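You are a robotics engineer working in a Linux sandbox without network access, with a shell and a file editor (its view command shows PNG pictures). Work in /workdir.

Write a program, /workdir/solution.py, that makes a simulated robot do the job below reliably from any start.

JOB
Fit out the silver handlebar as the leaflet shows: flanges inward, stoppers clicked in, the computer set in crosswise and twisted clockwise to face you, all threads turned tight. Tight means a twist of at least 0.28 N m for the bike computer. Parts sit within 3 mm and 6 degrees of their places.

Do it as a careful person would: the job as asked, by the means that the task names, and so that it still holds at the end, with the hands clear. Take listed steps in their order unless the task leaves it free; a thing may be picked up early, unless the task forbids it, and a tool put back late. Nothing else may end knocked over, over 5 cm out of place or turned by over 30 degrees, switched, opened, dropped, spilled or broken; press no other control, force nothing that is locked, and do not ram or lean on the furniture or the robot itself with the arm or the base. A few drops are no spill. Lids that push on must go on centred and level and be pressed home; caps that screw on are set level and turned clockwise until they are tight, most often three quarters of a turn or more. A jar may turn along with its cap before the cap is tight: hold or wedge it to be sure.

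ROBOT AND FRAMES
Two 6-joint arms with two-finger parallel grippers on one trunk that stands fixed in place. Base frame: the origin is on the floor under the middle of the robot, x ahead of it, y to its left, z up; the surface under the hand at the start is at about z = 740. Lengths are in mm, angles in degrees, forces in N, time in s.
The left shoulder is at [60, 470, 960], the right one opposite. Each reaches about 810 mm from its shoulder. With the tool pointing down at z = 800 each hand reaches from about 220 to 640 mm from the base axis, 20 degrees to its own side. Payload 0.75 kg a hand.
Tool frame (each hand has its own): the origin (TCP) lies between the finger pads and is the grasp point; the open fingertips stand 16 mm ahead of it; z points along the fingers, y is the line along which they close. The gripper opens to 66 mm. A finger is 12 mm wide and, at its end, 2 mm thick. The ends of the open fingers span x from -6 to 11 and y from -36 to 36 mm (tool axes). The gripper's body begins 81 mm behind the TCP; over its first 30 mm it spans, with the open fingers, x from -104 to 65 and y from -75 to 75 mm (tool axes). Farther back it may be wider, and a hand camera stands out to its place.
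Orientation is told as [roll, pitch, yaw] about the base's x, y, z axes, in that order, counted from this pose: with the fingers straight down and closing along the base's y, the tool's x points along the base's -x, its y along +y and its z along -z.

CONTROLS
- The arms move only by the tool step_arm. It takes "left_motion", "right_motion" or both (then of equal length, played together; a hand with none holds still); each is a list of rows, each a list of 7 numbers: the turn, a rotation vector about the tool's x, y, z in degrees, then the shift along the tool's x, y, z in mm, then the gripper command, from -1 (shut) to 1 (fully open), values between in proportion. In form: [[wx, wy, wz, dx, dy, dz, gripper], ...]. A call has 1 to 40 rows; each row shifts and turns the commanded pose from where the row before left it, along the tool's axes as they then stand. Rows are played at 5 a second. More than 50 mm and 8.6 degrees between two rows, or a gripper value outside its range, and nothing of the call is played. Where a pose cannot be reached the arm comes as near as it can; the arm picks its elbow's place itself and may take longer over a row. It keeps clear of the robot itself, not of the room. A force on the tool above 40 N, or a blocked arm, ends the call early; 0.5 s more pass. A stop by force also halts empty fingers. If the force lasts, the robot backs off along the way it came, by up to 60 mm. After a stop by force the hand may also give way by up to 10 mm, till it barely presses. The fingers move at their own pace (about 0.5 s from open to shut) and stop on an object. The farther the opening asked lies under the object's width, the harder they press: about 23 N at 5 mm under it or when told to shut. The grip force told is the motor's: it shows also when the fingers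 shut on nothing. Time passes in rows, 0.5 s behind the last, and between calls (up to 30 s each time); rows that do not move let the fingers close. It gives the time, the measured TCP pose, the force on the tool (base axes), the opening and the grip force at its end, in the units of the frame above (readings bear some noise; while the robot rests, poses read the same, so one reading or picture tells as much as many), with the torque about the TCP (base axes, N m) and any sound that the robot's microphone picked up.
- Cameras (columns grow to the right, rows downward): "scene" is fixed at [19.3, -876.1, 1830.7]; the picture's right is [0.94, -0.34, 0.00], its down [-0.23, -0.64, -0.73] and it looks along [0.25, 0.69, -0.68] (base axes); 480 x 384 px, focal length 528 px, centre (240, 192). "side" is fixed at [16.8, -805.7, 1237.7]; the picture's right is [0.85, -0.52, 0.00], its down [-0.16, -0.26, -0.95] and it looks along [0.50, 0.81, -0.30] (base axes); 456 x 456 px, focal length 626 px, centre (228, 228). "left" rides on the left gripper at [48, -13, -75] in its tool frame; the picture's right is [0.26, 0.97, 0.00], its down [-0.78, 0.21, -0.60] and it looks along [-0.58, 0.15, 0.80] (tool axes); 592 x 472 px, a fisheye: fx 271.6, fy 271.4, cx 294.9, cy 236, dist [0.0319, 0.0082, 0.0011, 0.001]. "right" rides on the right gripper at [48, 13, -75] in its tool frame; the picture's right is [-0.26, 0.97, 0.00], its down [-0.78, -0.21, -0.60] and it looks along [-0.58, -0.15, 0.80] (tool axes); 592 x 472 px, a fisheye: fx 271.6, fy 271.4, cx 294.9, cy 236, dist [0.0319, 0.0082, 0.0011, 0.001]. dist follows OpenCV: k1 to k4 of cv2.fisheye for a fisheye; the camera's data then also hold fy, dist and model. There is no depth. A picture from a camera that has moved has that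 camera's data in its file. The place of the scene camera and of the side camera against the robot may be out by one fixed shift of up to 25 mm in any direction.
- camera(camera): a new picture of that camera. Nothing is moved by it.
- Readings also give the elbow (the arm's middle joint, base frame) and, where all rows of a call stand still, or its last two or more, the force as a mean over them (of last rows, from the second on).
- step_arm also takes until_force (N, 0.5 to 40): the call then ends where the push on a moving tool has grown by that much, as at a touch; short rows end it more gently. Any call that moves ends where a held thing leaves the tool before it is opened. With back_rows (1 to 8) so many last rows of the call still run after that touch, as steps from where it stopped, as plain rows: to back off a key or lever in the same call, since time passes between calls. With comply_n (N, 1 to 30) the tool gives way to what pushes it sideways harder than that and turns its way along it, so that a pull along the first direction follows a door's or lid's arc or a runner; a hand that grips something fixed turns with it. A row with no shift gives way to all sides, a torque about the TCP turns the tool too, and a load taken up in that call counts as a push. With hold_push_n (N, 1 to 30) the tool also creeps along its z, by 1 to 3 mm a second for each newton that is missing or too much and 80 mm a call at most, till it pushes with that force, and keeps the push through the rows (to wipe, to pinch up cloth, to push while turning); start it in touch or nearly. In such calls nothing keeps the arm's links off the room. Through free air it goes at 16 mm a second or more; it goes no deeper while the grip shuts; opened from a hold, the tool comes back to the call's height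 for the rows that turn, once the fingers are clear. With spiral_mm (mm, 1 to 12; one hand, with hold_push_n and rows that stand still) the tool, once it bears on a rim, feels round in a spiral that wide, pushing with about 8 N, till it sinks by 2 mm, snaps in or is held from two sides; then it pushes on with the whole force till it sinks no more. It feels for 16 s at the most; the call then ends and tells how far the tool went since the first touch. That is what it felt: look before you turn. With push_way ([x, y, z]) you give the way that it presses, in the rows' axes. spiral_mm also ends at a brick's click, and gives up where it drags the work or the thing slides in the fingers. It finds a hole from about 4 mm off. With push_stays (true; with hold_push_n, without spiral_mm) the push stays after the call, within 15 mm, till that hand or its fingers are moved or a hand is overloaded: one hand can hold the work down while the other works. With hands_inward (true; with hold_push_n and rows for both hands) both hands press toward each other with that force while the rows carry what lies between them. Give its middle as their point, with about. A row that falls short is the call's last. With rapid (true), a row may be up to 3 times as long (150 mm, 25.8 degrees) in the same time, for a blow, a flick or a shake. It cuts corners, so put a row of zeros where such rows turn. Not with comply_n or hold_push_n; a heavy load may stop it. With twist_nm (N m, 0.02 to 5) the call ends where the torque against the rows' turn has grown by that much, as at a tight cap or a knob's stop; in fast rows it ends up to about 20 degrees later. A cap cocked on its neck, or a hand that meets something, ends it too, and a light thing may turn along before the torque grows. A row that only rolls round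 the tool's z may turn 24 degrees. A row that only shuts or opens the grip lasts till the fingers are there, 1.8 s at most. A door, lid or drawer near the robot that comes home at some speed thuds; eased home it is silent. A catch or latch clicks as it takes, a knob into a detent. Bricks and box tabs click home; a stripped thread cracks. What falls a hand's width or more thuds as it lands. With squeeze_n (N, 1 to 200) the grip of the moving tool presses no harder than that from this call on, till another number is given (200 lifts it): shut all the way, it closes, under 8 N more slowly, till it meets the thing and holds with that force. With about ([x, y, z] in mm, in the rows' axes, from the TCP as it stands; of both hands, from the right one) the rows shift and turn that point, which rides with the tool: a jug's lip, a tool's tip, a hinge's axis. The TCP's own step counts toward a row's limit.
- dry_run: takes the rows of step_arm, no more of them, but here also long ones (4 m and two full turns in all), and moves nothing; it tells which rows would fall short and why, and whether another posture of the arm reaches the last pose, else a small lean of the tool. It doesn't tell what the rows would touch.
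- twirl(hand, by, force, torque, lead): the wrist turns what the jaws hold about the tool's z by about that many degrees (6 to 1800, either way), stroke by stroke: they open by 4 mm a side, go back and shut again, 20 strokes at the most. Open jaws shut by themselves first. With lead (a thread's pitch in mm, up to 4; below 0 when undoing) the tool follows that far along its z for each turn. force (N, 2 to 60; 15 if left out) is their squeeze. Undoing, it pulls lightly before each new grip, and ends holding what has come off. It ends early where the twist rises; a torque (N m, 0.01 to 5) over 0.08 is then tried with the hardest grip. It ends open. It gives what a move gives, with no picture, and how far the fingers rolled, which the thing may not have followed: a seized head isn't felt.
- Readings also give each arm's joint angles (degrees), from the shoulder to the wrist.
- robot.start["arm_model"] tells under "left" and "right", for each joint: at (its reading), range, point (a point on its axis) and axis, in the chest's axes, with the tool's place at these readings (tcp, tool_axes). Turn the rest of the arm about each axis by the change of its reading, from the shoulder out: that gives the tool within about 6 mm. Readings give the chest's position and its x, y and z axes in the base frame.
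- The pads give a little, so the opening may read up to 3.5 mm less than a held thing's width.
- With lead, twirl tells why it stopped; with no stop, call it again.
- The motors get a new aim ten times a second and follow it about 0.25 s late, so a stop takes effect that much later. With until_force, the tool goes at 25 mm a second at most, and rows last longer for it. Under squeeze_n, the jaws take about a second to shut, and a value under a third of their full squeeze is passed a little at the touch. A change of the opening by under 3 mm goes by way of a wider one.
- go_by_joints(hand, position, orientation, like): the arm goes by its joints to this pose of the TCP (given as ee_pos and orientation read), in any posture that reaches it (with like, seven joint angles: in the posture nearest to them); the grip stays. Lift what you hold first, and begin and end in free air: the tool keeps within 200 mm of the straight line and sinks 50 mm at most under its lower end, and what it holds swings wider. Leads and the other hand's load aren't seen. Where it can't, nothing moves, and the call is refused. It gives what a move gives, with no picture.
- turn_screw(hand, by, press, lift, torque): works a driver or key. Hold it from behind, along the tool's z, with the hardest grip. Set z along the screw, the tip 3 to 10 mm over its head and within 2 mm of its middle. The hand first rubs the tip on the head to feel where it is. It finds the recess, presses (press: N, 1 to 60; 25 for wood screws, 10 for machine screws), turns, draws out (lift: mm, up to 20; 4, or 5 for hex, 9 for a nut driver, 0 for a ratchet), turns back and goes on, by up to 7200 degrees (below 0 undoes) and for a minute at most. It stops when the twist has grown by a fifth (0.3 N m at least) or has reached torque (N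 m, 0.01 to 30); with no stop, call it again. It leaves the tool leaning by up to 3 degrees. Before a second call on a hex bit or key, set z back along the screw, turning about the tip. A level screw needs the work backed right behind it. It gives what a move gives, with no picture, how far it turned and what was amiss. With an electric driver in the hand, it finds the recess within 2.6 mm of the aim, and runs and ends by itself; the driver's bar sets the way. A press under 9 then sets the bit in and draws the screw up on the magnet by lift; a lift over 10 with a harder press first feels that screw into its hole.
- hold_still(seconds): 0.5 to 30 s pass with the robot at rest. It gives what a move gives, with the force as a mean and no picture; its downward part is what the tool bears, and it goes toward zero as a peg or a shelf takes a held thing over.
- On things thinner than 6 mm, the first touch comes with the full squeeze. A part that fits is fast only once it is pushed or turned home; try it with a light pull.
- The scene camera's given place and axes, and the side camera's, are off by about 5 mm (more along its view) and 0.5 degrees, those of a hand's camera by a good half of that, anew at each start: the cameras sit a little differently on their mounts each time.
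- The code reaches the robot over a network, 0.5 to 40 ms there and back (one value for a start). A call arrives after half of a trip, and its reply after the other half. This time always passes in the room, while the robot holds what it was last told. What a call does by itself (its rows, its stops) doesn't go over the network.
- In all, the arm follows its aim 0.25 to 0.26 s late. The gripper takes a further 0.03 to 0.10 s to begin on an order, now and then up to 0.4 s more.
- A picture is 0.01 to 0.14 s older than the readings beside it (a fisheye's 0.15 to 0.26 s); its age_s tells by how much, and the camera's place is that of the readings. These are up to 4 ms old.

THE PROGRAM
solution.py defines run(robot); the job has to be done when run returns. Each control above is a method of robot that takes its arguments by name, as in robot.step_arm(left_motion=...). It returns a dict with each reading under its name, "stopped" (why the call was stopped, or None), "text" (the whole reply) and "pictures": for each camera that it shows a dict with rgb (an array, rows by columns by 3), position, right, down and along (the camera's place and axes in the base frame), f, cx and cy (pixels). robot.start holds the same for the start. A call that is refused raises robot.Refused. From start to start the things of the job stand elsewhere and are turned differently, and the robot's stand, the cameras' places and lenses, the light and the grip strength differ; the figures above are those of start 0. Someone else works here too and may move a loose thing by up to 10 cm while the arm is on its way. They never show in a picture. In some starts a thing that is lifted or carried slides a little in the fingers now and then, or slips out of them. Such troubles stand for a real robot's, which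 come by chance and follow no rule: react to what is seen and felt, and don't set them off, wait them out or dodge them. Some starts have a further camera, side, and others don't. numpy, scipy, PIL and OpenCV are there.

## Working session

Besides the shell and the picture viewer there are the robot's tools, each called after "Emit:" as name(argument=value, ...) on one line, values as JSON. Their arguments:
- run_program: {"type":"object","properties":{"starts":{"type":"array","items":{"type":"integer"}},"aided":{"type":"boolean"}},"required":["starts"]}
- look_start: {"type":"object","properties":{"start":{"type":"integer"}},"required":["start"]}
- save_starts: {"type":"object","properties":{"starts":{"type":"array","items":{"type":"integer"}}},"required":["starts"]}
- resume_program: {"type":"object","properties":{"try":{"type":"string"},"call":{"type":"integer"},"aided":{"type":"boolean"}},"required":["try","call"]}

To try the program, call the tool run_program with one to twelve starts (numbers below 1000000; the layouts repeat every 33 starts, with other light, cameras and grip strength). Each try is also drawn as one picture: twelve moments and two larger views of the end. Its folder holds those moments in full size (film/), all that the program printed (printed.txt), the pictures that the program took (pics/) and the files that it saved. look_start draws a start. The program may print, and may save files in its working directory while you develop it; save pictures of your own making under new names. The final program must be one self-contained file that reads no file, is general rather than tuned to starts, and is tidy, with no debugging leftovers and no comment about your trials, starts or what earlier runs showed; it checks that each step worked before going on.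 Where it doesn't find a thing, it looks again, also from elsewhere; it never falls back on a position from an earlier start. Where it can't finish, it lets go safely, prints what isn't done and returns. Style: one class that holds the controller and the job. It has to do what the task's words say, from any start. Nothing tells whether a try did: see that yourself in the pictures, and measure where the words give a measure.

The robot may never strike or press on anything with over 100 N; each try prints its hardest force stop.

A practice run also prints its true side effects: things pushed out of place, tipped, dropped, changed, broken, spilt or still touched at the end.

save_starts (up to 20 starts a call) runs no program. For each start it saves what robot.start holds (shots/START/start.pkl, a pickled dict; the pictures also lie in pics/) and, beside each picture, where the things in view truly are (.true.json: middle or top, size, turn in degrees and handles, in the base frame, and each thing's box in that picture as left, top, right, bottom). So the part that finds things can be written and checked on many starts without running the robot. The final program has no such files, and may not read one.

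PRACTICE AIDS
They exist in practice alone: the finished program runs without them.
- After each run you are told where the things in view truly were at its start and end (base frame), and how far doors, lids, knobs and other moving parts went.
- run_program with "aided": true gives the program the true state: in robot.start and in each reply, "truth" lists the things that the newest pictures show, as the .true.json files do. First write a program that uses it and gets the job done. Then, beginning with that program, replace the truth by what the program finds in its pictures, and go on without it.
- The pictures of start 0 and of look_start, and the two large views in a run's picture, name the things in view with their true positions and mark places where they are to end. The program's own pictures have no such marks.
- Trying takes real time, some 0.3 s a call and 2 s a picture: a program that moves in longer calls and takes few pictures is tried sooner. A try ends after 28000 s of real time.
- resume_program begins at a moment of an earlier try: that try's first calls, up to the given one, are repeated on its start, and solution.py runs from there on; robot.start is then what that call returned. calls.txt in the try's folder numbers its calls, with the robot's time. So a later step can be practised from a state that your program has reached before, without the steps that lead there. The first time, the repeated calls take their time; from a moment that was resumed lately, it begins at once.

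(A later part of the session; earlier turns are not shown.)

Emit:
run_program(starts=[330004,330010,330012,330021,330022,330023])

```text
start 330004: the program ran to its end; ended at 669 s after 479 calls; force stops 0; side effects: none; picture: runs/075_start330004/film.png
truly, at the start (base frame, mm): lock collar middle [418.0, 395.0, 772.0], turned 171.0 degrees; lock collar middle [394.0, 208.0, 772.0], turned -8.0 degrees; flanged grip middle [406.0, 301.0, 772.0], turned -12.0 degrees; lock collar middle [400.0, -58.0, 772.0], turned 179.0 degrees; lock collar middle [400.0, -246.0, 772.0], turned 0.0 degrees; flanged grip middle [400.0, -153.0, 772.0], turned -4.0 degrees; bar end stopper middle [299.0, -188.0, 753.0], turned -150.0 degrees; bar end stopper middle [338.0, -93.0, 753.0], turned 48.0 degrees; bike computer middle [476.0, -179.0, 750.0], turned -172.0 degrees; left grip rest middle [401.0, 264.0, 756.0], turned -97.0 degrees; right grip rest middle [400.0, -190.0, 756.0], turned -90.0 degrees; handlebar leaflet middle [686.0, -71.0, 873.0], turned -104.0 degrees
truly, at the end (base frame, mm): lock collar middle [527.0, 266.0, 865.0], turned 6.0 degrees; lock collar middle [514.0, 388.0, 865.0], turned -174.0 degrees; flanged grip middle [521.0, 327.0, 865.0], turned 6.0 degrees; lock collar middle [527.0, -196.0, 865.0], turned -6.0 degrees; lock collar middle [514.0, -318.0, 865.0], turned -6.0 degrees; flanged grip middle [521.0, -257.0, 865.0], turned -6.0 degrees; bar end stopper middle [514.0, -319.0, 865.0], turned -6.0 degrees; bar end stopper middle [514.0, 389.0, 865.0], turned -174.0 degrees; bike computer middle [618.0, 35.0, 887.0], turned -90.0 degrees; finned pad middle [450.0, -511.0, 771.0], turned -90.0 degrees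; finned pad middle [450.0, -563.0, 771.0], turned -90.0 degrees; pad board middle [450.0, -535.0, 752.0], turned -90.0 degrees; left grip rest middle [402.0, 265.0, 756.0], turned -97.0 degrees; right grip rest middle [398.0, -190.0, 756.0], turned -90.0 degrees
Fitted the right inner collar.
Fitted the right grip.
Fitted the right outer collar.
Fitted the right stopper.
Fitted the left inner collar.
Fitted the left grip.
Fitted the left outer collar.
Fitted the left stopper.
Fitted the computer.

start 330010: the program ran to its end; ended at 601 s after 479 calls; force stops 0; side effects: none; picture: runs/075_start330010/film.png
truly, at the start (base frame, mm): lock collar middle [372.0, 380.0, 772.0], turned -165.0 degrees; lock collar middle [426.0, 200.0, 772.0], turned 17.0 degrees; flanged grip middle [399.0, 290.0, 772.0], turned 12.0 degrees; lock collar middle [336.0, -123.0, 772.0], turned -177.0 degrees; lock collar middle [348.0, -311.0, 772.0], turned 4.0 degrees; flanged grip middle [342.0, -217.0, 772.0], turned -1.0 degrees; bar end stopper middle [426.0, 59.0, 753.0], turned -125.0 degrees; bar end stopper middle [420.0, -213.0, 753.0], turned 149.0 degrees; bike computer middle [300.0, -3.0, 750.0], turned 61.0 degrees; right grip rest middle [344.0, -254.0, 756.0], turned -86.0 degrees; left grip rest middle [410.0, 254.0, 756.0], turned -73.0 degrees; handlebar leaflet middle [679.0, 42.0, 873.0], turned -88.0 degrees
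truly, at the end (base frame, mm): lock collar middle [477.0, 216.0, 865.0], turned 6.0 degrees; lock collar middle [464.0, 338.0, 865.0], turned 6.0 degrees; flanged grip middle [471.0, 277.0, 865.0], turned 6.0 degrees; lock collar middle [477.0, -246.0, 865.0], turned -6.0 degrees; lock collar middle [464.0, -368.0, 865.0], turned 174.0 degrees; flanged grip middle [471.0, -307.0, 865.0], turned 174.0 degrees; bar end stopper middle [464.0, 339.0, 865.0], turned 6.0 degrees; bar end stopper middle [464.0, -369.0, 865.0], turned 174.0 degrees; bike computer middle [568.0, -15.0, 887.0], turned -90.0 degrees; finned pad middle [400.0, -561.0, 771.0], turned -90.0 degrees; finned pad middle [400.0, -613.0, 771.0], turned -90.0 degrees; pad board middle [400.0, -585.0, 752.0], turned -90.0 degrees; sprocket spacer middle [450.0, 656.0, 767.0], turned -90.0 degrees; right grip rest middle [345.0, -254.0, 756.0], turned -86.0 degrees; left grip rest middle [410.0, 255.0, 756.0], turned -73.0 degrees; spacer board middle [370.0, 800.0, 754.0], turned -90.0 degrees
Fitted the right inner collar.
Fitted the right grip.
Fitted the right outer collar.
Fitted the right stopper.
Fitted the left inner collar.
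Fitted the left grip.
Fitted the left outer collar.
Fitted the left stopper.
Fitted the computer.

start 330012: the program ran to its end; ended at 614 s after 478 calls; force stops 0; side effects: none; picture: runs/075_start330012/film.png
truly, at the start (base frame, mm): lock collar middle [457.0, 339.0, 772.0], turned -168.0 degrees; lock collar middle [499.0, 156.0, 772.0], turned 13.0 degrees; flanged grip middle [478.0, 247.0, 772.0], turned 8.0 degrees; lock collar middle [396.0, -120.0, 772.0], turned -173.0 degrees; lock collar middle [423.0, -306.0, 772.0], turned 8.0 degrees; flanged grip middle [410.0, -214.0, 772.0], turned 4.0 degrees; bar end stopper middle [383.0, 53.0, 753.0], turned 12.0 degrees; bar end stopper middle [512.0, -294.0, 753.0], turned -84.0 degrees; bike computer middle [405.0, -43.0, 750.0], turned -169.0 degrees; right grip rest middle [415.0, -251.0, 756.0], turned -82.0 degrees; left grip rest middle [486.0, 211.0, 756.0], turned -77.0 degrees
truly, at the end (base frame, mm): lock collar middle [577.0, 166.0, 865.0], turned 6.0 degrees; lock collar middle [564.0, 288.0, 865.0], turned -174.0 degrees; flanged grip middle [571.0, 227.0, 865.0], turned 6.0 degrees; lock collar middle [577.0, -296.0, 865.0], turned -6.0 degrees; lock collar middle [564.0, -418.0, 865.0], turned -6.0 degrees; flanged grip middle [571.0, -357.0, 865.0], turned -6.0 degrees; bar end stopper middle [564.0, 289.0, 865.0], turned -174.0 degrees; bar end stopper middle [564.0, -419.0, 865.0], turned 174.0 degrees; bike computer middle [668.0, -65.0, 887.0], turned -91.0 degrees; cassette lockring middle [398.0, 622.0, 765.0], turned -90.0 degrees; finned pad middle [500.0, -611.0, 771.0], turned -90.0 degrees; eleven tooth sprocket middle [398.0, 707.0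, 766.0], turned -90.0 degrees; finned pad middle [500.0, -663.0, 771.0], turned -90.0 degrees; pad board middle [500.0, -635.0, 752.0], turned -90.0 degrees; right grip rest middle [417.0, -250.0, 756.0], turned -82.0 degrees; twelve tooth sprocket middle [398.0, 792.0, 765.0], turned -90.0 degrees
Fitted the right inner collar.
Fitted the right grip.
Fitted the right outer collar.
Fitted the right stopper.
Fitted the left inner collar.
Fitted the left grip.
Fitted the left outer collar.
Fitted the left stopper.
Fitted the computer.

start 330021: the program ran to its end; ended at 640 s after 444 calls; force stops 0; side effects: none; picture: runs/075_start330021/film.png
truly, at the start (base frame, mm): lock collar middle [478.0, 369.0, 772.0], turned -180.0 degrees; lock collar middle [483.0, 181.0, 772.0], turned 1.0 degrees; flanged grip middle [481.0, 275.0, 772.0], turned -3.0 degrees; lock collar middle [376.0, -130.0, 772.0], turned 170.0 degrees; lock collar middle [363.0, -318.0, 772.0], turned -4.0 degrees; flanged grip middle [370.0, -224.0, 772.0], turned -7.0 degrees; bar end stopper middle [478.0, -98.0, 753.0], turned 95.0 degrees; bar end stopper middle [329.0, -418.0, 753.0], turned -8.0 degrees; bike computer middle [399.0, 279.0, 750.0], turned 13.0 degrees; right grip rest middle [367.0, -261.0, 756.0], turned -94.0 degrees; left grip rest middle [482.0, 238.0, 756.0], turned -89.0 degrees
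truly, at the end (base frame, mm): lock collar middle [527.0, 216.0, 865.0], turned 6.0 degrees; flanged grip middle [521.0, 277.0, 865.0], turned 6.0 degrees; lock collar middle [527.0, -246.0, 865.0], turned -6.0 degrees; lock collar middle [514.0, -368.0, 865.0], turned -6.0 degrees; flanged grip middle [521.0, -307.0, 865.0], turned -6.0 degrees; bar end stopper middle [514.0, 339.0, 865.0], turned -174.0 degrees; bar end stopper middle [514.0, -369.0, 865.0], turned 174.0 degrees; bike computer middle [618.0, -15.0, 887.0], turned -89.0 degrees; finned pad middle [450.0, -561.0, 771.0], turned -90.0 degrees; finned pad middle [450.0, -613.0, 771.0], turned -90.0 degrees; cassette lockring middle [348.0, 672.0, 765.0], turned -90.0 degrees; pad board middle [450.0, -585.0, 752.0], turned -90.0 degrees; sprocket spacer middle [430.0, 692.0, 767.0], turned -90.0 degrees; right grip rest middle [368.0, -261.0, 756.0], turned -94.0 degrees; sprocket spacer middle [500.0, 656.0, 767.0], turned -90.0 degrees; eleven tooth sprocket middle [348.0, 757.0, 766.0], turned -90.0 degrees
Fitted the right inner collar.
Fitted the right grip.
Fitted the right outer collar.
Fitted the right stopper.
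Fitted the left inner collar.
Fitted the left grip.
Fitted the left outer collar.
Fitted the left stopper.
Fitted the computer.

start 330022: the program ran to its end; ended at 574 s after 425 calls; force stops 0; side effects: none; picture: runs/075_start330022/film.png
truly, at the start (base frame, mm): lock collar middle [441.0, 285.0, 772.0], turned -154.0 degrees; lock collar middle [526.0, 117.0, 772.0], turned 27.0 degrees; flanged grip middle [484.0, 201.0, 772.0], turned 22.0 degrees; lock collar middle [437.0, -203.0, 772.0], turned -174.0 degrees; lock collar middle [461.0, -389.0, 772.0], turned 7.0 degrees; flanged grip middle [449.0, -296.0, 772.0], turned 3.0 degrees; bar end stopper middle [348.0, 110.0, 753.0], turned -38.0 degrees; bar end stopper middle [403.0, -531.0, 753.0], turned -138.0 degrees; bike computer middle [432.0, -57.0, 750.0], turned -41.0 degrees; left grip rest middle [501.0, 168.0, 756.0], turned -63.0 degrees; right grip rest middle [454.0, -333.0, 756.0], turned -83.0 degrees
truly, at the end (base frame, mm): lock collar middle [577.0, 116.0, 865.0], turned 6.0 degrees; lock collar middle [564.0, 238.0, 865.0], turned 6.0 degrees; flanged grip middle [571.0, 177.0, 865.0], turned 6.0 degrees; lock collar middle [577.0, -346.0, 865.0], turned -6.0 degrees; lock collar middle [564.0, -468.0, 865.0], turned 174.0 degrees; flanged grip middle [571.0, -407.0, 865.0], turned -6.0 degrees; bar end stopper middle [564.0, 239.0, 865.0], turned -174.0 degrees; bar end stopper middle [564.0, -469.0, 865.0], turned 174.0 degrees; bike computer middle [668.0, -115.0, 887.0], turned -90.0 degrees; right grip rest middle [454.0, -333.0, 756.0], turned -83.0 degrees; finned pad middle [500.0, -661.0, 771.0], turned -90.0 degrees; sprocket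 spacer middle [550.0, 628.0, 767.0], turned -90.0 degrees; spacer board middle [470.0, 700.0, 754.0], turned -90.0 degrees; finned pad middle [500.0, -713.0, 771.0], turned -90.0 degrees; pad board middle [500.0, -685.0, 752.0], turned -90.0 degrees
Fitted the right inner collar.
Fitted the right grip.
Fitted the right outer collar.
Fitted the right stopper.
Fitted the left inner collar.
Fitted the left grip.
Fitted the left outer collar.
Fitted the left stopper.
Fitted the computer.

start 330023: the program ran to its end; ended at 603 s after 451 calls; force stops 0; side effects: none; picture: runs/075_start330023/film.png
truly, at the start (base frame, mm): lock collar middle [478.0, 450.0, 772.0], turned 162.0 degrees; lock collar middle [424.0, 270.0, 772.0], turned -17.0 degrees; flanged grip middle [451.0, 359.0, 772.0], turned -21.0 degrees; lock collar middle [449.0, -77.0, 772.0], turned 173.0 degrees; lock collar middle [429.0, -264.0, 772.0], turned -6.0 degrees; flanged grip middle [439.0, -171.0, 772.0], turned -11.0 degrees; bar end stopper middle [453.0, 119.0, 753.0], turned -5.0 degrees; bar end stopper middle [314.0, -115.0, 753.0], turned 135.0 degrees; bike computer middle [343.0, 89.0, 750.0], turned 15.0 degrees; right grip rest middle [435.0, -208.0, 756.0], turned -96.0 degrees; left grip rest middle [440.0, 324.0, 756.0], turned -107.0 degrees; handlebar leaflet middle [683.0, 3.0, 873.0], turned -77.0 degrees
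truly, at the end (base frame, mm): lock collar middle [527.0, 266.0, 865.0], turned 6.0 degrees; lock collar middle [514.0, 388.0, 865.0], turned -174.0 degrees; flanged grip middle [521.0, 327.0, 865.0], turned 6.0 degrees; lock collar middle [527.0, -196.0, 865.0], turned -6.0 degrees; lock collar middle [514.0, -318.0, 865.0], turned -6.0 degrees; flanged grip middle [521.0, -257.0, 865.0], turned 174.0 degrees; bar end stopper middle [514.0, 389.0, 865.0], turned 6.0 degrees; bar end stopper middle [514.0, -319.0, 865.0], turned 174.0 degrees; bike computer middle [618.0, 35.0, 887.0], turned -89.0 degrees; finned pad middle [450.0, -511.0, 771.0], turned -90.0 degrees; finned pad middle [450.0, -563.0, 771.0], turned -90.0 degrees; pad board middle [450.0, -535.0, 752.0], turned -90.0 degrees; cassette lockring middle [348.0, 722.0, 765.0], turned -90.0 degrees; left grip rest middle [441.0, 323.0, 756.0], turned -107.0 degrees; eleven tooth sprocket middle [348.0, 807.0, 766.0], turned -90.0 degrees; right grip rest middle [436.0, -208.0, 756.0], turned -96.0 degrees
Fitted the right inner collar.
Fitted the right grip.
Fitted the right outer collar.
Fitted the right stopper.
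Fitted the left inner collar.
Fitted the left grip.
Fitted the left outer collar.
Fitted the left stopper.
Fitted the computer.
```

```bash
cd /workdir; ls runs/075_start330021/ runs/075_start330021/film; ls runs/075_start330021/pics | tail -80 | grep png | tr '\n' ' '; cat mont.py
```

```text
runs/075_start330021/:
calls.txt
film
film.png
pics
printed.txt
solution.py

runs/075_start330021/film:
00_0s.png
01_25s.png
02_64s.png
03_100s.png
04_126s.png
05_158s.png
06_203s.png
07_263s.png
08_326s.png
09_433s.png
10_533s.png
11_640s.png
222_right.png 227_left.png 230_left.png 233_left.png 237_left.png 240_left.png 252_left.png 260_left.png 270_left.png 283_left.png 286_left.png 289_left.png 297_left.png 306_left.png 320_left.png 324_left.png 327_left.png 334_left.png 345_left.png 350_left.png 360_left.png 364_right.png 367_right.png 381_left.png 384_left.png 392_left.png 402_left.png 410_left.png 414_right.png 417_right.png 422_left.png 425_left.png 428_left.png 431_left.png 442_left.png 445_left.png 448_left.png 454_right.png 473_right.png 488_right.png import sys, cv2, numpy as np, glob, os
# mont.py out cols scale [r] files...
out=sys.argv[1]; cols=int(sys.argv[2]); sc=float(sys.argv[3]); fs=sys.argv[4:]
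rot=False
if fs[0]=='r': rot=True; fs=fs[1:]
ims=[]
for f in fs:
    crop=None
    if ':' in f: f,c=f.split(':'); crop=list(map(int,c.split(',')))
    im=cv2.imread(f)
    if crop: im=im[crop[1]:crop[3],crop[0]:crop[2]]
    if rot: im=im[::-1,::-1].copy()
    im=cv2.resize(im,None,fx=sc,fy=sc,interpolation=cv2.INTER_CUBIC if sc>1 else cv2.INTER_AREA)
    cv2.putText(im,os.path.basename(f)[:-4],(4,14),0,0.5,(0,255,255),1)
    ims.append(im)
H=max(i.shape[0] for i in ims); W=max(i.shape[1] for i in ims)
rows=(len(ims)+cols-1)//cols
M=np.zeros((rows*H,cols*W,3),np.uint8)
for k,i in enumerate(ims): M[k//cols*H:k//cols*H+i.shape[0],k%cols*W:k%cols*W+i.shape[1]]=i
cv2.imwrite('view/'+out+'.png',M)
```

View /workdir/runs/075_start330021/film.png

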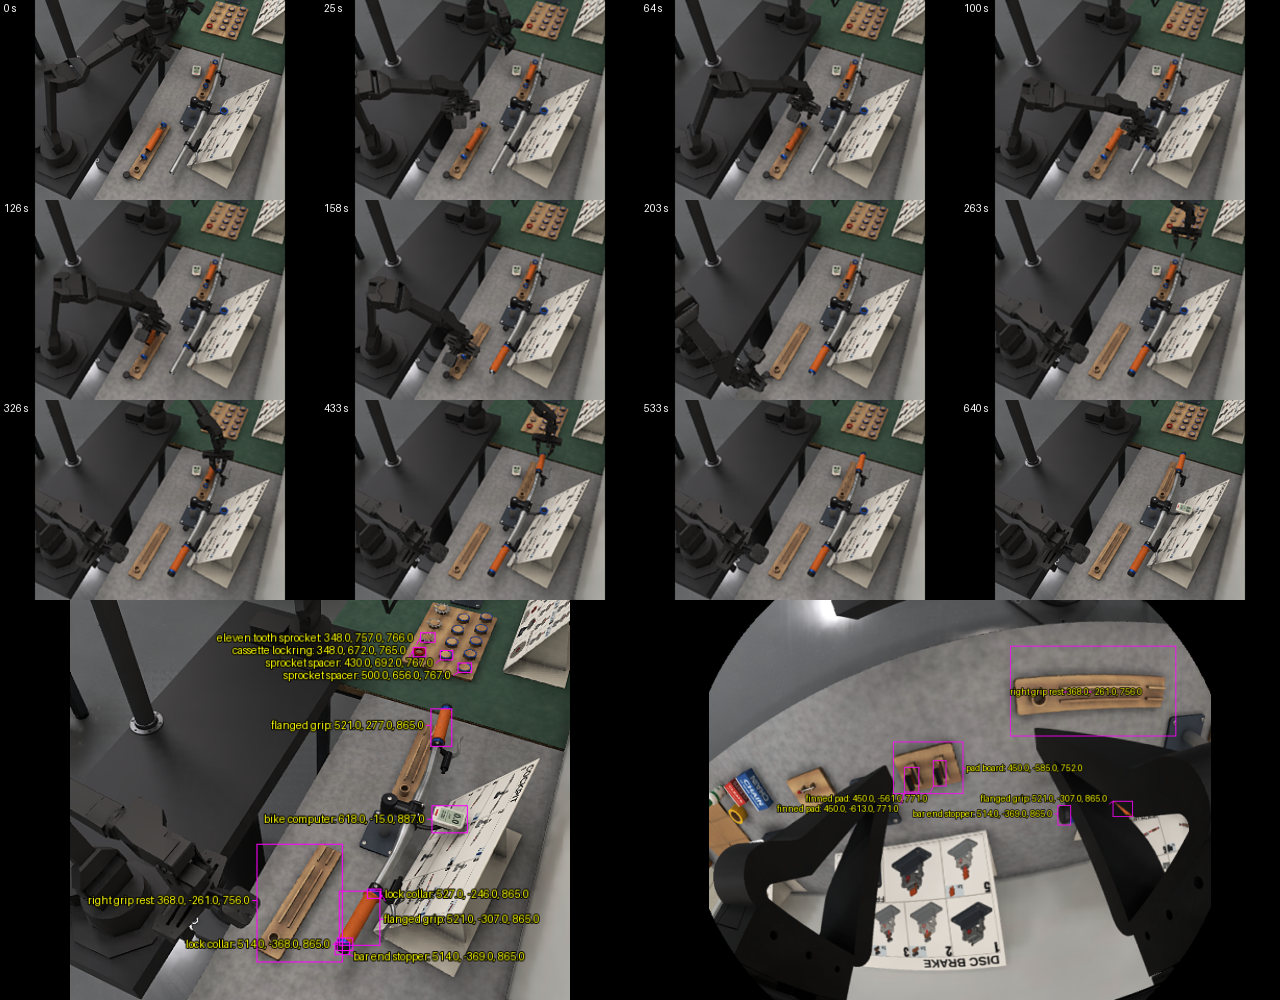

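```bash
cd /workdir; p=runs/075_start330021/pics; python3 mont.py a 3 0.8 r $p/345_left.png $p/350_left.png $p/360_left.png $p/392_left.png $p/402_left.png $p/410_left.png
```

```text
(no output)
```

View /workdir/view/a.png

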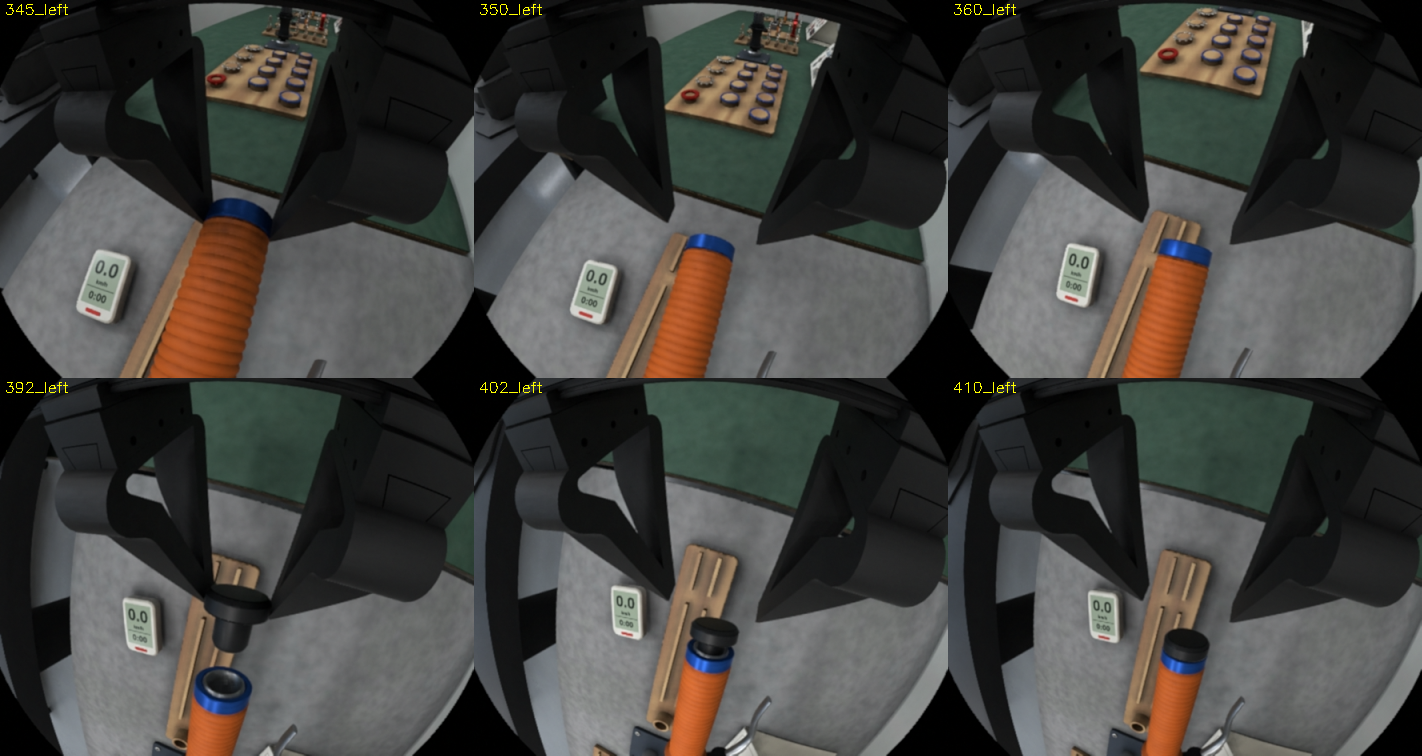

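Emit:
run_program(starts=[330027,330031,330032,990000,990013,990029])

```text
start 330027: the program ran to its end; ended at 643 s after 459 calls; force stops 0; side effects: none; picture: runs/076_start330027/film.png
truly, at the start (base frame, mm): lock collar middle [480.0, 389.0, 772.0], turned 172.0 degrees; lock collar middle [459.0, 202.0, 772.0], turned -7.0 degrees; flanged grip middle [469.0, 295.0, 772.0], turned -11.0 degrees; lock collar middle [477.0, -159.0, 772.0], turned 171.0 degrees; lock collar middle [451.0, -345.0, 772.0], turned -8.0 degrees; flanged grip middle [464.0, -253.0, 772.0], turned -13.0 degrees; bar end stopper middle [302.0, 61.0, 753.0], turned -73.0 degrees; bar end stopper middle [314.0, -133.0, 753.0], turned -10.0 degrees; bike computer middle [366.0, -38.0, 750.0], turned 161.0 degrees; left grip rest middle [465.0, 258.0, 756.0], turned -96.0 degrees; right grip rest middle [459.0, -289.0, 756.0], turned -98.0 degrees
truly, at the end (base frame, mm): lock collar middle [527.0, 216.0, 865.0], turned 6.0 degrees; lock collar middle [514.0, 339.0, 865.0], turned 6.0 degrees; flanged grip middle [521.0, 277.0, 865.0], turned 6.0 degrees; lock collar middle [527.0, -246.0, 865.0], turned 174.0 degrees; lock collar middle [514.0, -368.0, 865.0], turned 174.0 degrees; flanged grip middle [521.0, -307.0, 865.0], turned 174.0 degrees; bar end stopper middle [514.0, 339.0, 865.0], turned -174.0 degrees; bar end stopper middle [514.0, -369.0, 865.0], turned 174.0 degrees; bike computer middle [618.0, -15.0, 887.0], turned -89.0 degrees; finned pad middle [450.0, -561.0, 771.0], turned -90.0 degrees; finned pad middle [450.0, -613.0, 771.0], turned -90.0 degrees; cassette lockring middle [348.0, 672.0, 765.0], turned -90.0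 degrees; pad board middle [450.0, -585.0, 752.0], turned -90.0 degrees; sprocket spacer middle [500.0, 656.0, 767.0], turned -90.0 degrees; eleven tooth sprocket middle [348.0, 757.0, 766.0], turned -90.0 degrees; right grip rest middle [461.0, -290.0, 756.0], turned -98.0 degrees
Fitted the right inner collar.
Fitted the right grip.
Fitted the right outer collar.
Fitted the right stopper.
Fitted the left inner collar.
Fitted the left grip.
Fitted the left outer collar.
Fitted the left stopper.
Fitted the computer.

start 330031: the program ran to its end; ended at 137 s after 123 calls; force stops 0; side effects: none; picture: runs/076_start330031/film.png
truly, at the start (base frame, mm): lock collar middle [452.0, 276.0, 772.0], turned -169.0 degrees; lock collar middle [492.0, 92.0, 772.0], turned 12.0 degrees; flanged grip middle [472.0, 184.0, 772.0], turned 8.0 degrees; lock collar middle [400.0, -208.0, 772.0], turned 179.0 degrees; lock collar middle [400.0, -396.0, 772.0], turned 0.0 degrees; flanged grip middle [400.0, -303.0, 772.0], turned -4.0 degrees; bar end stopper middle [327.0, 168.0, 753.0], turned -71.0 degrees; bar end stopper middle [330.0, -325.0, 753.0], turned -156.0 degrees; bike computer middle [493.0, -281.0, 750.0], turned -97.0 degrees; right grip rest middle [400.0, -340.0, 756.0], turned -90.0 degrees; left grip rest middle [480.0, 148.0, 756.0], turned -78.0 degrees; handlebar leaflet middle [721.0, -88.0, 873.0], turned -90.0 degrees
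truly, at the end (base frame, mm): lock collar middle [452.0, 276.0, 772.0], turned -169.0 degrees; lock collar middle [492.0, 92.0, 772.0], turned 12.0 degrees; flanged grip middle [472.0, 184.0, 772.0], turned 8.0 degrees; lock collar middle [400.0, -208.0, 772.0], turned 179.0 degrees; lock collar middle [400.0, -396.0, 772.0], turned 0.0 degrees; flanged grip middle [400.0, -303.0, 772.0], turned -4.0 degrees; bar end stopper middle [327.0, 168.0, 753.0], turned -71.0 degrees; bar end stopper middle [330.0, -325.0, 753.0], turned -156.0 degrees; bike computer middle [493.0, -281.0, 750.0], turned -97.0 degrees; cassette lockring middle [348.0, 572.0, 765.0], turned -90.0 degrees; eleven tooth sprocket middle [348.0, 657.0, 766.0], turned -90.0 degrees; finned pad middle [450.0, -661.0, 771.0], turned -90.0 degrees; right grip rest middle [400.0, -340.0, 756.0], turned -90.0 degrees; sprocket spacer middle [500.0, 628.0, 767.0], turned -90.0 degrees; finned pad middle [450.0, -713.0, 771.0], turned -90.0 degrees; pad board middle [450.0, -685.0, 752.0], turned -90.0 degrees
Giving up: the handlebar was not found.
Not done: the right inner collar, the right grip, the right outer collar, the right stopper, the left inner collar, the left grip, the left outer collar, the left stopper, the computer.

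start 330032: the program ran to its end; ended at 619 s after 468 calls; force stops 0; side effects: none; picture: runs/076_start330032/film.png
truly, at the start (base frame, mm): lock collar middle [459.0, 366.0, 772.0], turned 180.0 degrees; lock collar middle [463.0, 178.0, 772.0], turned 1.0 degrees; flanged grip middle [461.0, 272.0, 772.0], turned -3.0 degrees; lock collar middle [332.0, -98.0, 772.0], turned -175.0 degrees; lock collar middle [351.0, -285.0, 772.0], turned 6.0 degrees; flanged grip middle [342.0, -192.0, 772.0], turned 1.0 degrees; bar end stopper middle [314.0, 363.0, 753.0], turned 10.0 degrees; bar end stopper middle [457.0, -314.0, 753.0], turned -72.0 degrees; bike computer middle [364.0, 40.0, 750.0], turned 108.0 degrees; right grip rest middle [346.0, -229.0, 756.0], turned -84.0 degrees; left grip rest middle [462.0, 235.0, 756.0], turned -89.0 degrees
truly, at the end (base frame, mm): lock collar middle [527.0, 216.0, 865.0], turned 6.0 degrees; lock collar middle [514.0, 338.0, 865.0], turned 6.0 degrees; flanged grip middle [521.0, 277.0, 865.0], turned 6.0 degrees; lock collar middle [527.0, -246.0, 865.0], turned -6.0 degrees; lock collar middle [514.0, -368.0, 865.0], turned -6.0 degrees; flanged grip middle [521.0, -307.0, 865.0], turned 174.0 degrees; bar end stopper middle [514.0, 339.0, 865.0], turned 6.0 degrees; bar end stopper middle [514.0, -369.0, 865.0], turned 174.0 degrees; bike computer middle [618.0, -15.0, 887.0], turned -88.0 degrees; finned pad middle [450.0, -561.0, 771.0], turned -90.0 degrees; finned pad middle [450.0, -613.0, 771.0], turned -90.0 degrees; cassette lockring middle [348.0, 672.0, 765.0], turned -90.0 degrees; pad board middle [450.0, -585.0, 752.0], turned -90.0 degrees; eleven tooth sprocket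 middle [348.0, 757.0, 766.0], turned -90.0 degrees; right grip rest middle [347.0, -229.0, 756.0], turned -84.0 degrees; left grip rest middle [463.0, 235.0, 756.0], turned -89.0 degrees
Fitted the right inner collar.
Fitted the right grip.
Fitted the right outer collar.
Trouble: the stopper is not where it was.
Fitted the right stopper.
Fitted the left inner collar.
Fitted the left grip.
Fitted the left outer collar.
Fitted the left stopper.
Fitted the computer.

start 990000: the program ran to its end; ended at 539 s after 429 calls; force stops 0; side effects: none; picture: runs/076_start990000/film.png
truly, at the start (base frame, mm): lock collar middle [373.0, 439.0, 772.0], turned -162.0 degrees; lock collar middle [435.0, 262.0, 772.0], turned 19.0 degrees; flanged grip middle [404.0, 350.0, 772.0], turned 15.0 degrees; lock collar middle [510.0, -16.0, 772.0], turned 171.0 degrees; lock collar middle [484.0, -202.0, 772.0], turned -8.0 degrees; flanged grip middle [497.0, -110.0, 772.0], turned -12.0 degrees; bar end stopper middle [419.0, 508.0, 753.0], turned -96.0 degrees; bar end stopper middle [383.0, -91.0, 753.0], turned -2.0 degrees; bike computer middle [405.0, 74.0, 750.0], turned -35.0 degrees; finned pad middle [500.0, -461.0, 771.0], turned -90.0 degrees; finned pad middle [500.0, -513.0, 771.0], turned -90.0 degrees; pad board middle [500.0, -485.0, 752.0], turned -90.0 degrees; left grip rest middle [417.0, 315.0, 756.0], turned -71.0 degrees; pin board middle [500.0, -755.0, 754.0], turned -90.0 degrees; right grip rest middle [492.0, -146.0, 756.0], turned -98.0 degrees
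truly, at the end (base frame, mm): lock collar middle [577.0, 316.0, 865.0], turned 6.0 degrees; lock collar middle [564.0, 438.0, 865.0], turned 6.0 degrees; flanged grip middle [571.0, 377.0, 865.0], turned 6.0 degrees; lock collar middle [577.0, -146.0, 865.0], turned 174.0 degrees; lock collar middle [564.0, -268.0, 865.0], turned 174.0 degrees; flanged grip middle [571.0, -207.0, 865.0], turned 174.0 degrees; bar end stopper middle [564.0, 439.0, 865.0], turned -174.0 degrees; bar end stopper middle [564.0, -269.0, 865.0], turned 174.0 degrees; bike computer middle [668.0, 85.0, 887.0], turned -90.0 degrees; finned pad middle [500.0, -513.0, 771.0], turned -90.0 degrees; finned pad middle [500.0, -461.0, 771.0], turned -90.0 degrees; pad board middle [500.0, -485.0, 752.0], turned -90.0 degrees; left grip rest middle [415.0, 314.0, 756.0], turned -71.0 degrees; cassette lockring middle [398.0, 772.0, 765.0], turned -90.0 degrees; pin board middle [500.0, -755.0, 754.0], turned -90.0 degrees
Fitted the right inner collar.
Fitted the right grip.
Fitted the right outer collar.
Fitted the right stopper.
Fitted the left inner collar.
Fitted the left grip.
Fitted the left outer collar.
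Fitted the left stopper.
Fitted the computer.

start 990013: the program ran to its end; ended at 762 s after 558 calls; force stops 0; side effects: none; picture: runs/076_start990013/film.png
truly, at the start (base frame, mm): lock collar middle [271.0, 202.0, 772.0], turned -174.0 degrees; lock collar middle [295.0, 15.0, 772.0], turned 7.0 degrees; flanged grip middle [283.0, 108.0, 772.0], turned 3.0 degrees; lock collar middle [345.0, -232.0, 772.0], turned 175.0 degrees; lock collar middle [334.0, -419.0, 772.0], turned -4.0 degrees; flanged grip middle [340.0, -326.0, 772.0], turned -8.0 degrees; bar end stopper middle [428.0, 297.0, 753.0], turned 151.0 degrees; bar end stopper middle [275.0, -159.0, 753.0], turned -27.0 degrees; bike computer middle [446.0, -284.0, 750.0], turned 22.0 degrees; left grip rest middle [288.0, 71.0, 756.0], turned -83.0 degrees; right grip rest middle [337.0, -363.0, 756.0], turned -94.0 degrees; handlebar leaflet middle [667.0, -101.0, 873.0], turned -93.0 degrees
truly, at the end (base frame, mm): lock collar middle [477.0, 116.0, 865.0], turned 6.0 degrees; lock collar middle [464.0, 238.0, 865.0], turned 5.0 degrees; flanged grip middle [471.0, 177.0, 865.0], turned 5.0 degrees; lock collar middle [464.0, -469.0, 865.0], turned 176.0 degrees; lock collar middle [477.0, -346.0, 865.0], turned -6.0 degrees; flanged grip middle [471.0, -407.0, 865.0], turned 174.0 degrees; bar end stopper middle [464.0, 239.0, 865.0], turned 6.0 degrees; bar end stopper middle [464.0, -469.0, 865.0], turned 174.0 degrees; bike computer middle [568.0, -115.0, 887.0], turned -90.0 degrees; cassette lockring middle [298.0, 572.0, 765.0], turned -90.0 degrees; eleven tooth sprocket middle [298.0, 657.0, 766.0], turned -90.0 degrees; right grip rest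 middle [338.0, -363.0, 756.0], turned -94.0 degrees; finned pad middle [400.0, -661.0, 771.0], turned -90.0 degrees; finned pad middle [400.0, -713.0, 771.0], turned -90.0 degrees; spacer board middle [370.0, 700.0, 754.0], turned -90.0 degrees; pad board middle [400.0, -685.0, 752.0], turned -90.0 degrees
Trouble: the collar slipped out of the right hand.
Fitted the right inner collar.
Fitted the right grip.
Fitted the right outer collar.
Fitted the right stopper.
Fitted the left inner collar.
Fitted the left grip.
Fitted the left outer collar.
Trouble: the stopper is not where it was.
Fitted the left stopper.
Fitted the computer.

start 990029: the program ran to its end; ended at 585 s after 438 calls; force stops 0; side effects: none; picture: runs/076_start990029/film.png
truly, at the start (base frame, mm): lock collar middle [383.0, 309.0, 772.0], turned 177.0 degrees; lock collar middle [377.0, 121.0, 772.0], turned -2.0 degrees; flanged grip middle [380.0, 214.0, 772.0], turned -6.0 degrees; lock collar middle [494.0, -140.0, 772.0], turned 164.0 degrees; lock collar middle [447.0, -321.0, 772.0], turned -15.0 degrees; flanged grip middle [470.0, -231.0, 772.0], turned -19.0 degrees; bar end stopper middle [465.0, 193.0, 753.0], turned -18.0 degrees; bar end stopper middle [298.0, -108.0, 753.0], turned 153.0 degrees; bike computer middle [294.0, 88.0, 750.0], turned 1.0 degrees; left grip rest middle [378.0, 177.0, 756.0], turned -92.0 degrees; right grip rest middle [461.0, -267.0, 756.0], turned -105.0 degrees
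truly, at the end (base frame, mm): lock collar middle [527.0, 266.0, 865.0], turned 6.0 degrees; lock collar middle [514.0, 389.0, 865.0], turned -172.0 degrees; flanged grip middle [521.0, 327.0, 865.0], turned -174.0 degrees; lock collar middle [527.0, -196.0, 865.0], turned -6.0 degrees; lock collar middle [515.0, -318.0, 865.0], turned 174.0 degrees; flanged grip middle [521.0, -257.0, 865.0], turned 174.0 degrees; bar end stopper middle [514.0, 389.0, 865.0], turned 6.0 degrees; bar end stopper middle [514.0, -319.0, 865.0], turned -6.0 degrees; bike computer middle [618.0, 35.0, 887.0], turned -90.0 degrees; finned pad middle [450.0, -511.0, 771.0], turned -90.0 degrees; finned pad middle [450.0, -563.0, 771.0], turned -90.0 degrees; pad board middle [450.0, -535.0, 752.0], turned -90.0 degrees; right grip rest middle [464.0, -267.0, 756.0], turned -105.0 degrees; left grip rest middle [380.0, 178.0, 756.0], turned -92.0 degrees
Fitted the right inner collar.
Fitted the right grip.
Fitted the right outer collar.
Fitted the right stopper.
Fitted the left inner collar.
Fitted the left grip.
Fitted the left outer collar.
Fitted the left stopper.
Fitted the computer.
```

```bash
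cd /workdir; ls runs/076_start330031/pics | grep png | tr '\n' ' '; cat t55.py; grep -n "handlebar was not found" -B75 -A45 solution.py
```

```text
000_left.png 000_right.png 000_scene.png 000_side.png 003_right.png 004_left.png 008_right.png 009_left.png 012_right.png 013_left.png 017_right.png 018_left.png 021_right.png 022_left.png 026_right.png 027_left.png 030_right.png 031_left.png 035_right.png 036_left.png 039_right.png 040_left.png 044_right.png 045_left.png 050_right.png 051_left.png 054_right.png 055_left.png 059_right.png 060_left.png 063_right.png 064_left.png 068_right.png 069_left.png 073_right.png 074_left.png 077_right.png 078_left.png 082_right.png 083_left.png 086_right.png 087_left.png 091_right.png 092_left.png 097_right.png 098_left.png 101_right.png 102_left.png 106_right.png 107_left.png 110_right.png 111_left.png 115_right.png 116_left.png 119_right.png 120_left.png 124_right.png 125_left.png 128_right.png 129_left.png 133_right.png 134_left.png 137_right.png 138_left.png from t48 import *
from PIL import Image
def pic(run,name):
    d=json.load(open(f'runs/{run}/pics/{name}.json')); d['rgb']=np.array(Image.open(f'runs/{run}/pics/{name}.png').convert('RGB')); return d
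def mk(j,given,run,name,width):
    h=name[4:]; p=pic(run,name); C=axis_frame(p['position'],p['along'],p['down'])
    return {'hand':h,'rgb':p['rgb'],'q':j.joints(h,C@inverse(given[h])),'width':width,'lens':j.lens[h],'fix':np.zeros(6),'n':int(name[:3])}
if __name__=='__main__':
    run='070_start330013'; j=load('071_start330013'); given=dict(j.eye); k=load('071_start330013',False)
    names=sorted(os.path.basename(f)[:-4] for f in glob.glob(f'runs/{run}/pics/*.png'))[4:24]
    V=[mk(j,given,run,n,66.) for n in names]; r=HandlebarJob.calibrate(j,V); print(r[0],j.locate_stand(V)); h='right'
    print('offset',j.offset[h]/DEG,k.offset[h]/DEG,'eye',difference(j.eye[h],k.eye[h]))
    W=[mk(j,given,run,'%03d_right'%n,66.) for n in (50,54,57)]
    T,sh=j.fit(BAR_END,j.ends[h],W,(4,4,4,.5,.7,.1),j.ends[h]); print('end',j.ends[h][:3,3],T[:3,3],sh,'replay',k.ends[h][:3,3],T[:3,2],k.ends[h][:3,2]); j.ends[h]=axis_frame(T[:3,3],T[:3,2],EZ)
    del j.robot, j.troubles; j.views=[]; pickle.dump((j,given),open('/tmp/j13.pkl','wb'))
1123-        spots = np.array([(*(self.stand[:2, 3] + (x, y)), TABLE + 12)
1124-                          for x in range(-300, -80, 30) for y in range(-385, 386, 35)])
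1125-        size = np.linalg.norm(balls_of(solid, np.eye(4))[:, :3], axis=1).max()
1126-        spots = spots[distances(self.obstacles(part)[1:], spots) > size + 18]
1127-        yaws = np.arange(0, 360, 15 if solid is COMPUTER else 360 if abs(R[2, 2]) > 0.9 else 45) * DEG
1128-        return (frame(p=spots[:, None] + (height - 12) * EZ) @ frame(about(2, yaws) @ R)).reshape(-1, 4, 4)
1129-
1130-    def plan_relay(self, part, uses):
1131-        """The best way to move the part to where it can be taken for its use; at worst to the table's middle."""
1132-        places = self.free_places(part, part["pose"])
1133-        carries = []
1134-        for hand in HANDS:
1135-            grasps, prices = self.grasps(part["solid"], lambda in_hand: 0, anyhow=True)
1136-            tools = part["pose"] @ grasps
1137-            costs, entries = self.grasp_costs(hand, part, tools, prices + 8 * tools[:, 2, 1] ** 2, 8)
1138-            good = np.argsort(costs)[:np.isfinite(costs).sum()]
1139-            for k in good[np.unique(np.geomspace(1, len(good), 14).astype(int)) - 1] if len(good) else ():
1140-                carries.append((hand, grasps[k], costs[k], entries[k]))
1141-        if not carries or not len(places):
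1142-            return {"cost": np.inf}
1143-        carrying = np.min([cost + self.strain(hand, self.joints(hand, places @ grasp))
1144-                           for hand, grasp, cost, _ in carries], axis=0)
1145-        onward = 60 + np.linalg.norm(places[:, :2, 3] - (320, 0), axis=1) / 5
1146-        for hand, (grasps, prices) in uses.items():
1147-            good = np.flatnonzero(prices < prices.min() + 4)
1148-            good = good[::len(good) // 40 + 1]
1149-            costs = self.grasp_costs(hand, part, places[:, None] @ grasps[good], prices[good] + carrying[:, None], 4)[0]
1150-            onward = np.fmin(onward, costs.min(1, initial=np.inf) - np.nan_to_num(carrying, posinf=0))
1151-        plans = []
1152-        for hand, grasp, cost, entry in carries:
1153-            costs, exits = self.grasp_costs(hand, part, places @ grasp, cost + onward)
1154-            k = costs.argmin()
1155-            plans.append({"cost": costs[k], "hand": hand, "grasp": grasp, "entry": entry,
1156-                          "place": places[k], "exit": exits[k]})
1157-        return min(plans, key=lambda plan: plan["cost"])
1158-
1159-    # ------------------------------------------------------------------ surveying the table
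1160-
1161-    def move_both(self, position, yaw, lean):
1162-        """Takes both hands to mirrored poses high over the table."""
1163-        goals = {hand: self.joints(hand, mirrored(hand, position, yaw, lean)) for hand in HANDS}
1164-        if self.follow({hand: self.spaced(hand, [self.true_q(hand), goals[hand]], 30, 7) for hand in HANDS}):
1165-            raise RuntimeError("a hand was stopped while looking round")
1166-
1167-    def survey(self, poses, shift=(0, 0, 0)):
1168-        """Pictures of the table from both hands."""
1169-        self.opening = dict.fromkeys(HANDS, OPEN)
1170-        views = []
1171-        for position, yaw, lean in poses:
1172-            self.move_both(np.add(position, shift), yaw, lean)
1173-            self.play({hand: [self.aim[hand]] for hand in HANDS})
1174-            views += [self.look(hand, rested=True) for hand in HANDS]
1175-        self.move_both(*PARKED)
1176-        return views
1177-
1178-    def park(self, hand):
1179-        """Takes the hand out of the way, unless it is there."""
1180-        T = mirrored(hand, *PARKED)
1181-        if np.linalg.norm(difference(T, self.tool(hand)) * np.repeat([1, 100], 3)) > 25:
1182-            self.travel(hand, T)
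1183-
1184-    def make_way(self, hand):
1185-        """Parks the other hand."""
1186-        self.park(HANDS[1 - HANDS.index(hand)])
1187-
1188-    def get_bearings(self):
1189-        """Calibrates the arms and finds the stand, the leaflet and the parts."""
1190-        views, given = [], dict(self.eye)
1191-        for shift in SHIFTS:
1192-            views = views[-20:] + self.survey(SURVEY, shift)
1193-            self.eye = dict(given)
1194-            agreeing, points = self.calibrate(views)
1195-            if agreeing > 100 and self.locate_stand(views):
1196-                break
1197-        else:
1198:            raise RuntimeError("the handlebar was not found")
1199-        self.sockets = dict.fromkeys(HANDS, self.stand)
1200-        self.fixed = ROOM + self.stand_blocks + [self.locate_leaflet(points)]
1201-        self.take_stock(views)
1202-
1203-    def search(self, views, margin, least):
1204-        """Adds the missing parts that lie at the workplace or within this margin; tells whether all are there now."""
1205-        x, y = self.stand[:2, 3]
1206-        low, high = (x - 385, y - 540 - margin, TABLE + 8), (x + 20 + margin, y + 540 + margin, TABLE + 42)
1207-        for solid, count in STOCK:
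1208-            own = [part for part in self.parts if part["solid"] is solid]
1209-            if len(own) < count:
1210-                lying = [part["pose"] for part in own if "seat" not in part]
1211-                found = self.find(solid, views, low, high, count - len(own), lying, least)
1212-                self.parts += [{"solid": solid, "pose": T} for T in found]
1213-        return len(self.parts) == sum(count for _, count in STOCK)
1214-
1215-    def neighbours(self, side):
1216-        """The low and the tall things of the next workplace as obstacles, with room left for a part that lies there."""
1217-        edge = max([520] + [side * (part["pose"] - self.stand)[1, 3] + 45 for part in self.parts])
1218-        return [block(self.stand @ frame(p=(0, side * (off + 400), -140)), (600, 400, height))
1219-                for off, height in ((edge, 55), (640, 200))]
1220-
1221-    def take_stock(self, views):
1222-        """Finds the parts that still lie on the table, farther out too if one is missing, and the grips' rests."""
1223-        self.parts = [part for part in self.parts if "seat" in part]
1224-        if not self.search(views, 0, 0.5):
1225-            self.search(views + self.survey(OUTSKIRTS), 120, 0.6)
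1226-        for part in self.parts:
1227-            if part["solid"] is GRIP and 26 < part["pose"][2, 3] - TABLE < 40:
1228-                T = axis_frame(part["pose"][:3, 3], part["pose"][:3, 2] * (1, 1, 0), EZ)
1229-                self.rests = [old for old in self.rests if np.linalg.norm(old[:3, 3] - T[:3, 3]) > 150] + [T]
1230-        for rest in self.rests:
1231-            for part in (part for part in self.parts if part["solid"] is COLLAR):
1232-                local = inverse(rest) @ part["pose"]
1233-                if np.hypot(*local[:2, 3]) < 5 and abs(local[2, 2]) > 0.98:
1234-                    part["pose"] = rest @ frame(p=local[2, 3] * EZ)
1235-        rests = [b for T in self.rests for b in rest_blocks(T)]
1236-        self.fixtures = self.fixed + self.neighbours(-1) + self.neighbours(1) + rests
1237-
1238-    # ------------------------------------------------------------------ picking up
1239-
1240-    def refit(self, part, views):
1241-        """Measures a lying part anew; tells whether it is still about where it was."""
1242-        solid, best = part["solid"], (None, 0.0)
1243-        for reaches in (CLOSE, (10, 7, 5, 3, 2, 1, 0.7)):
```

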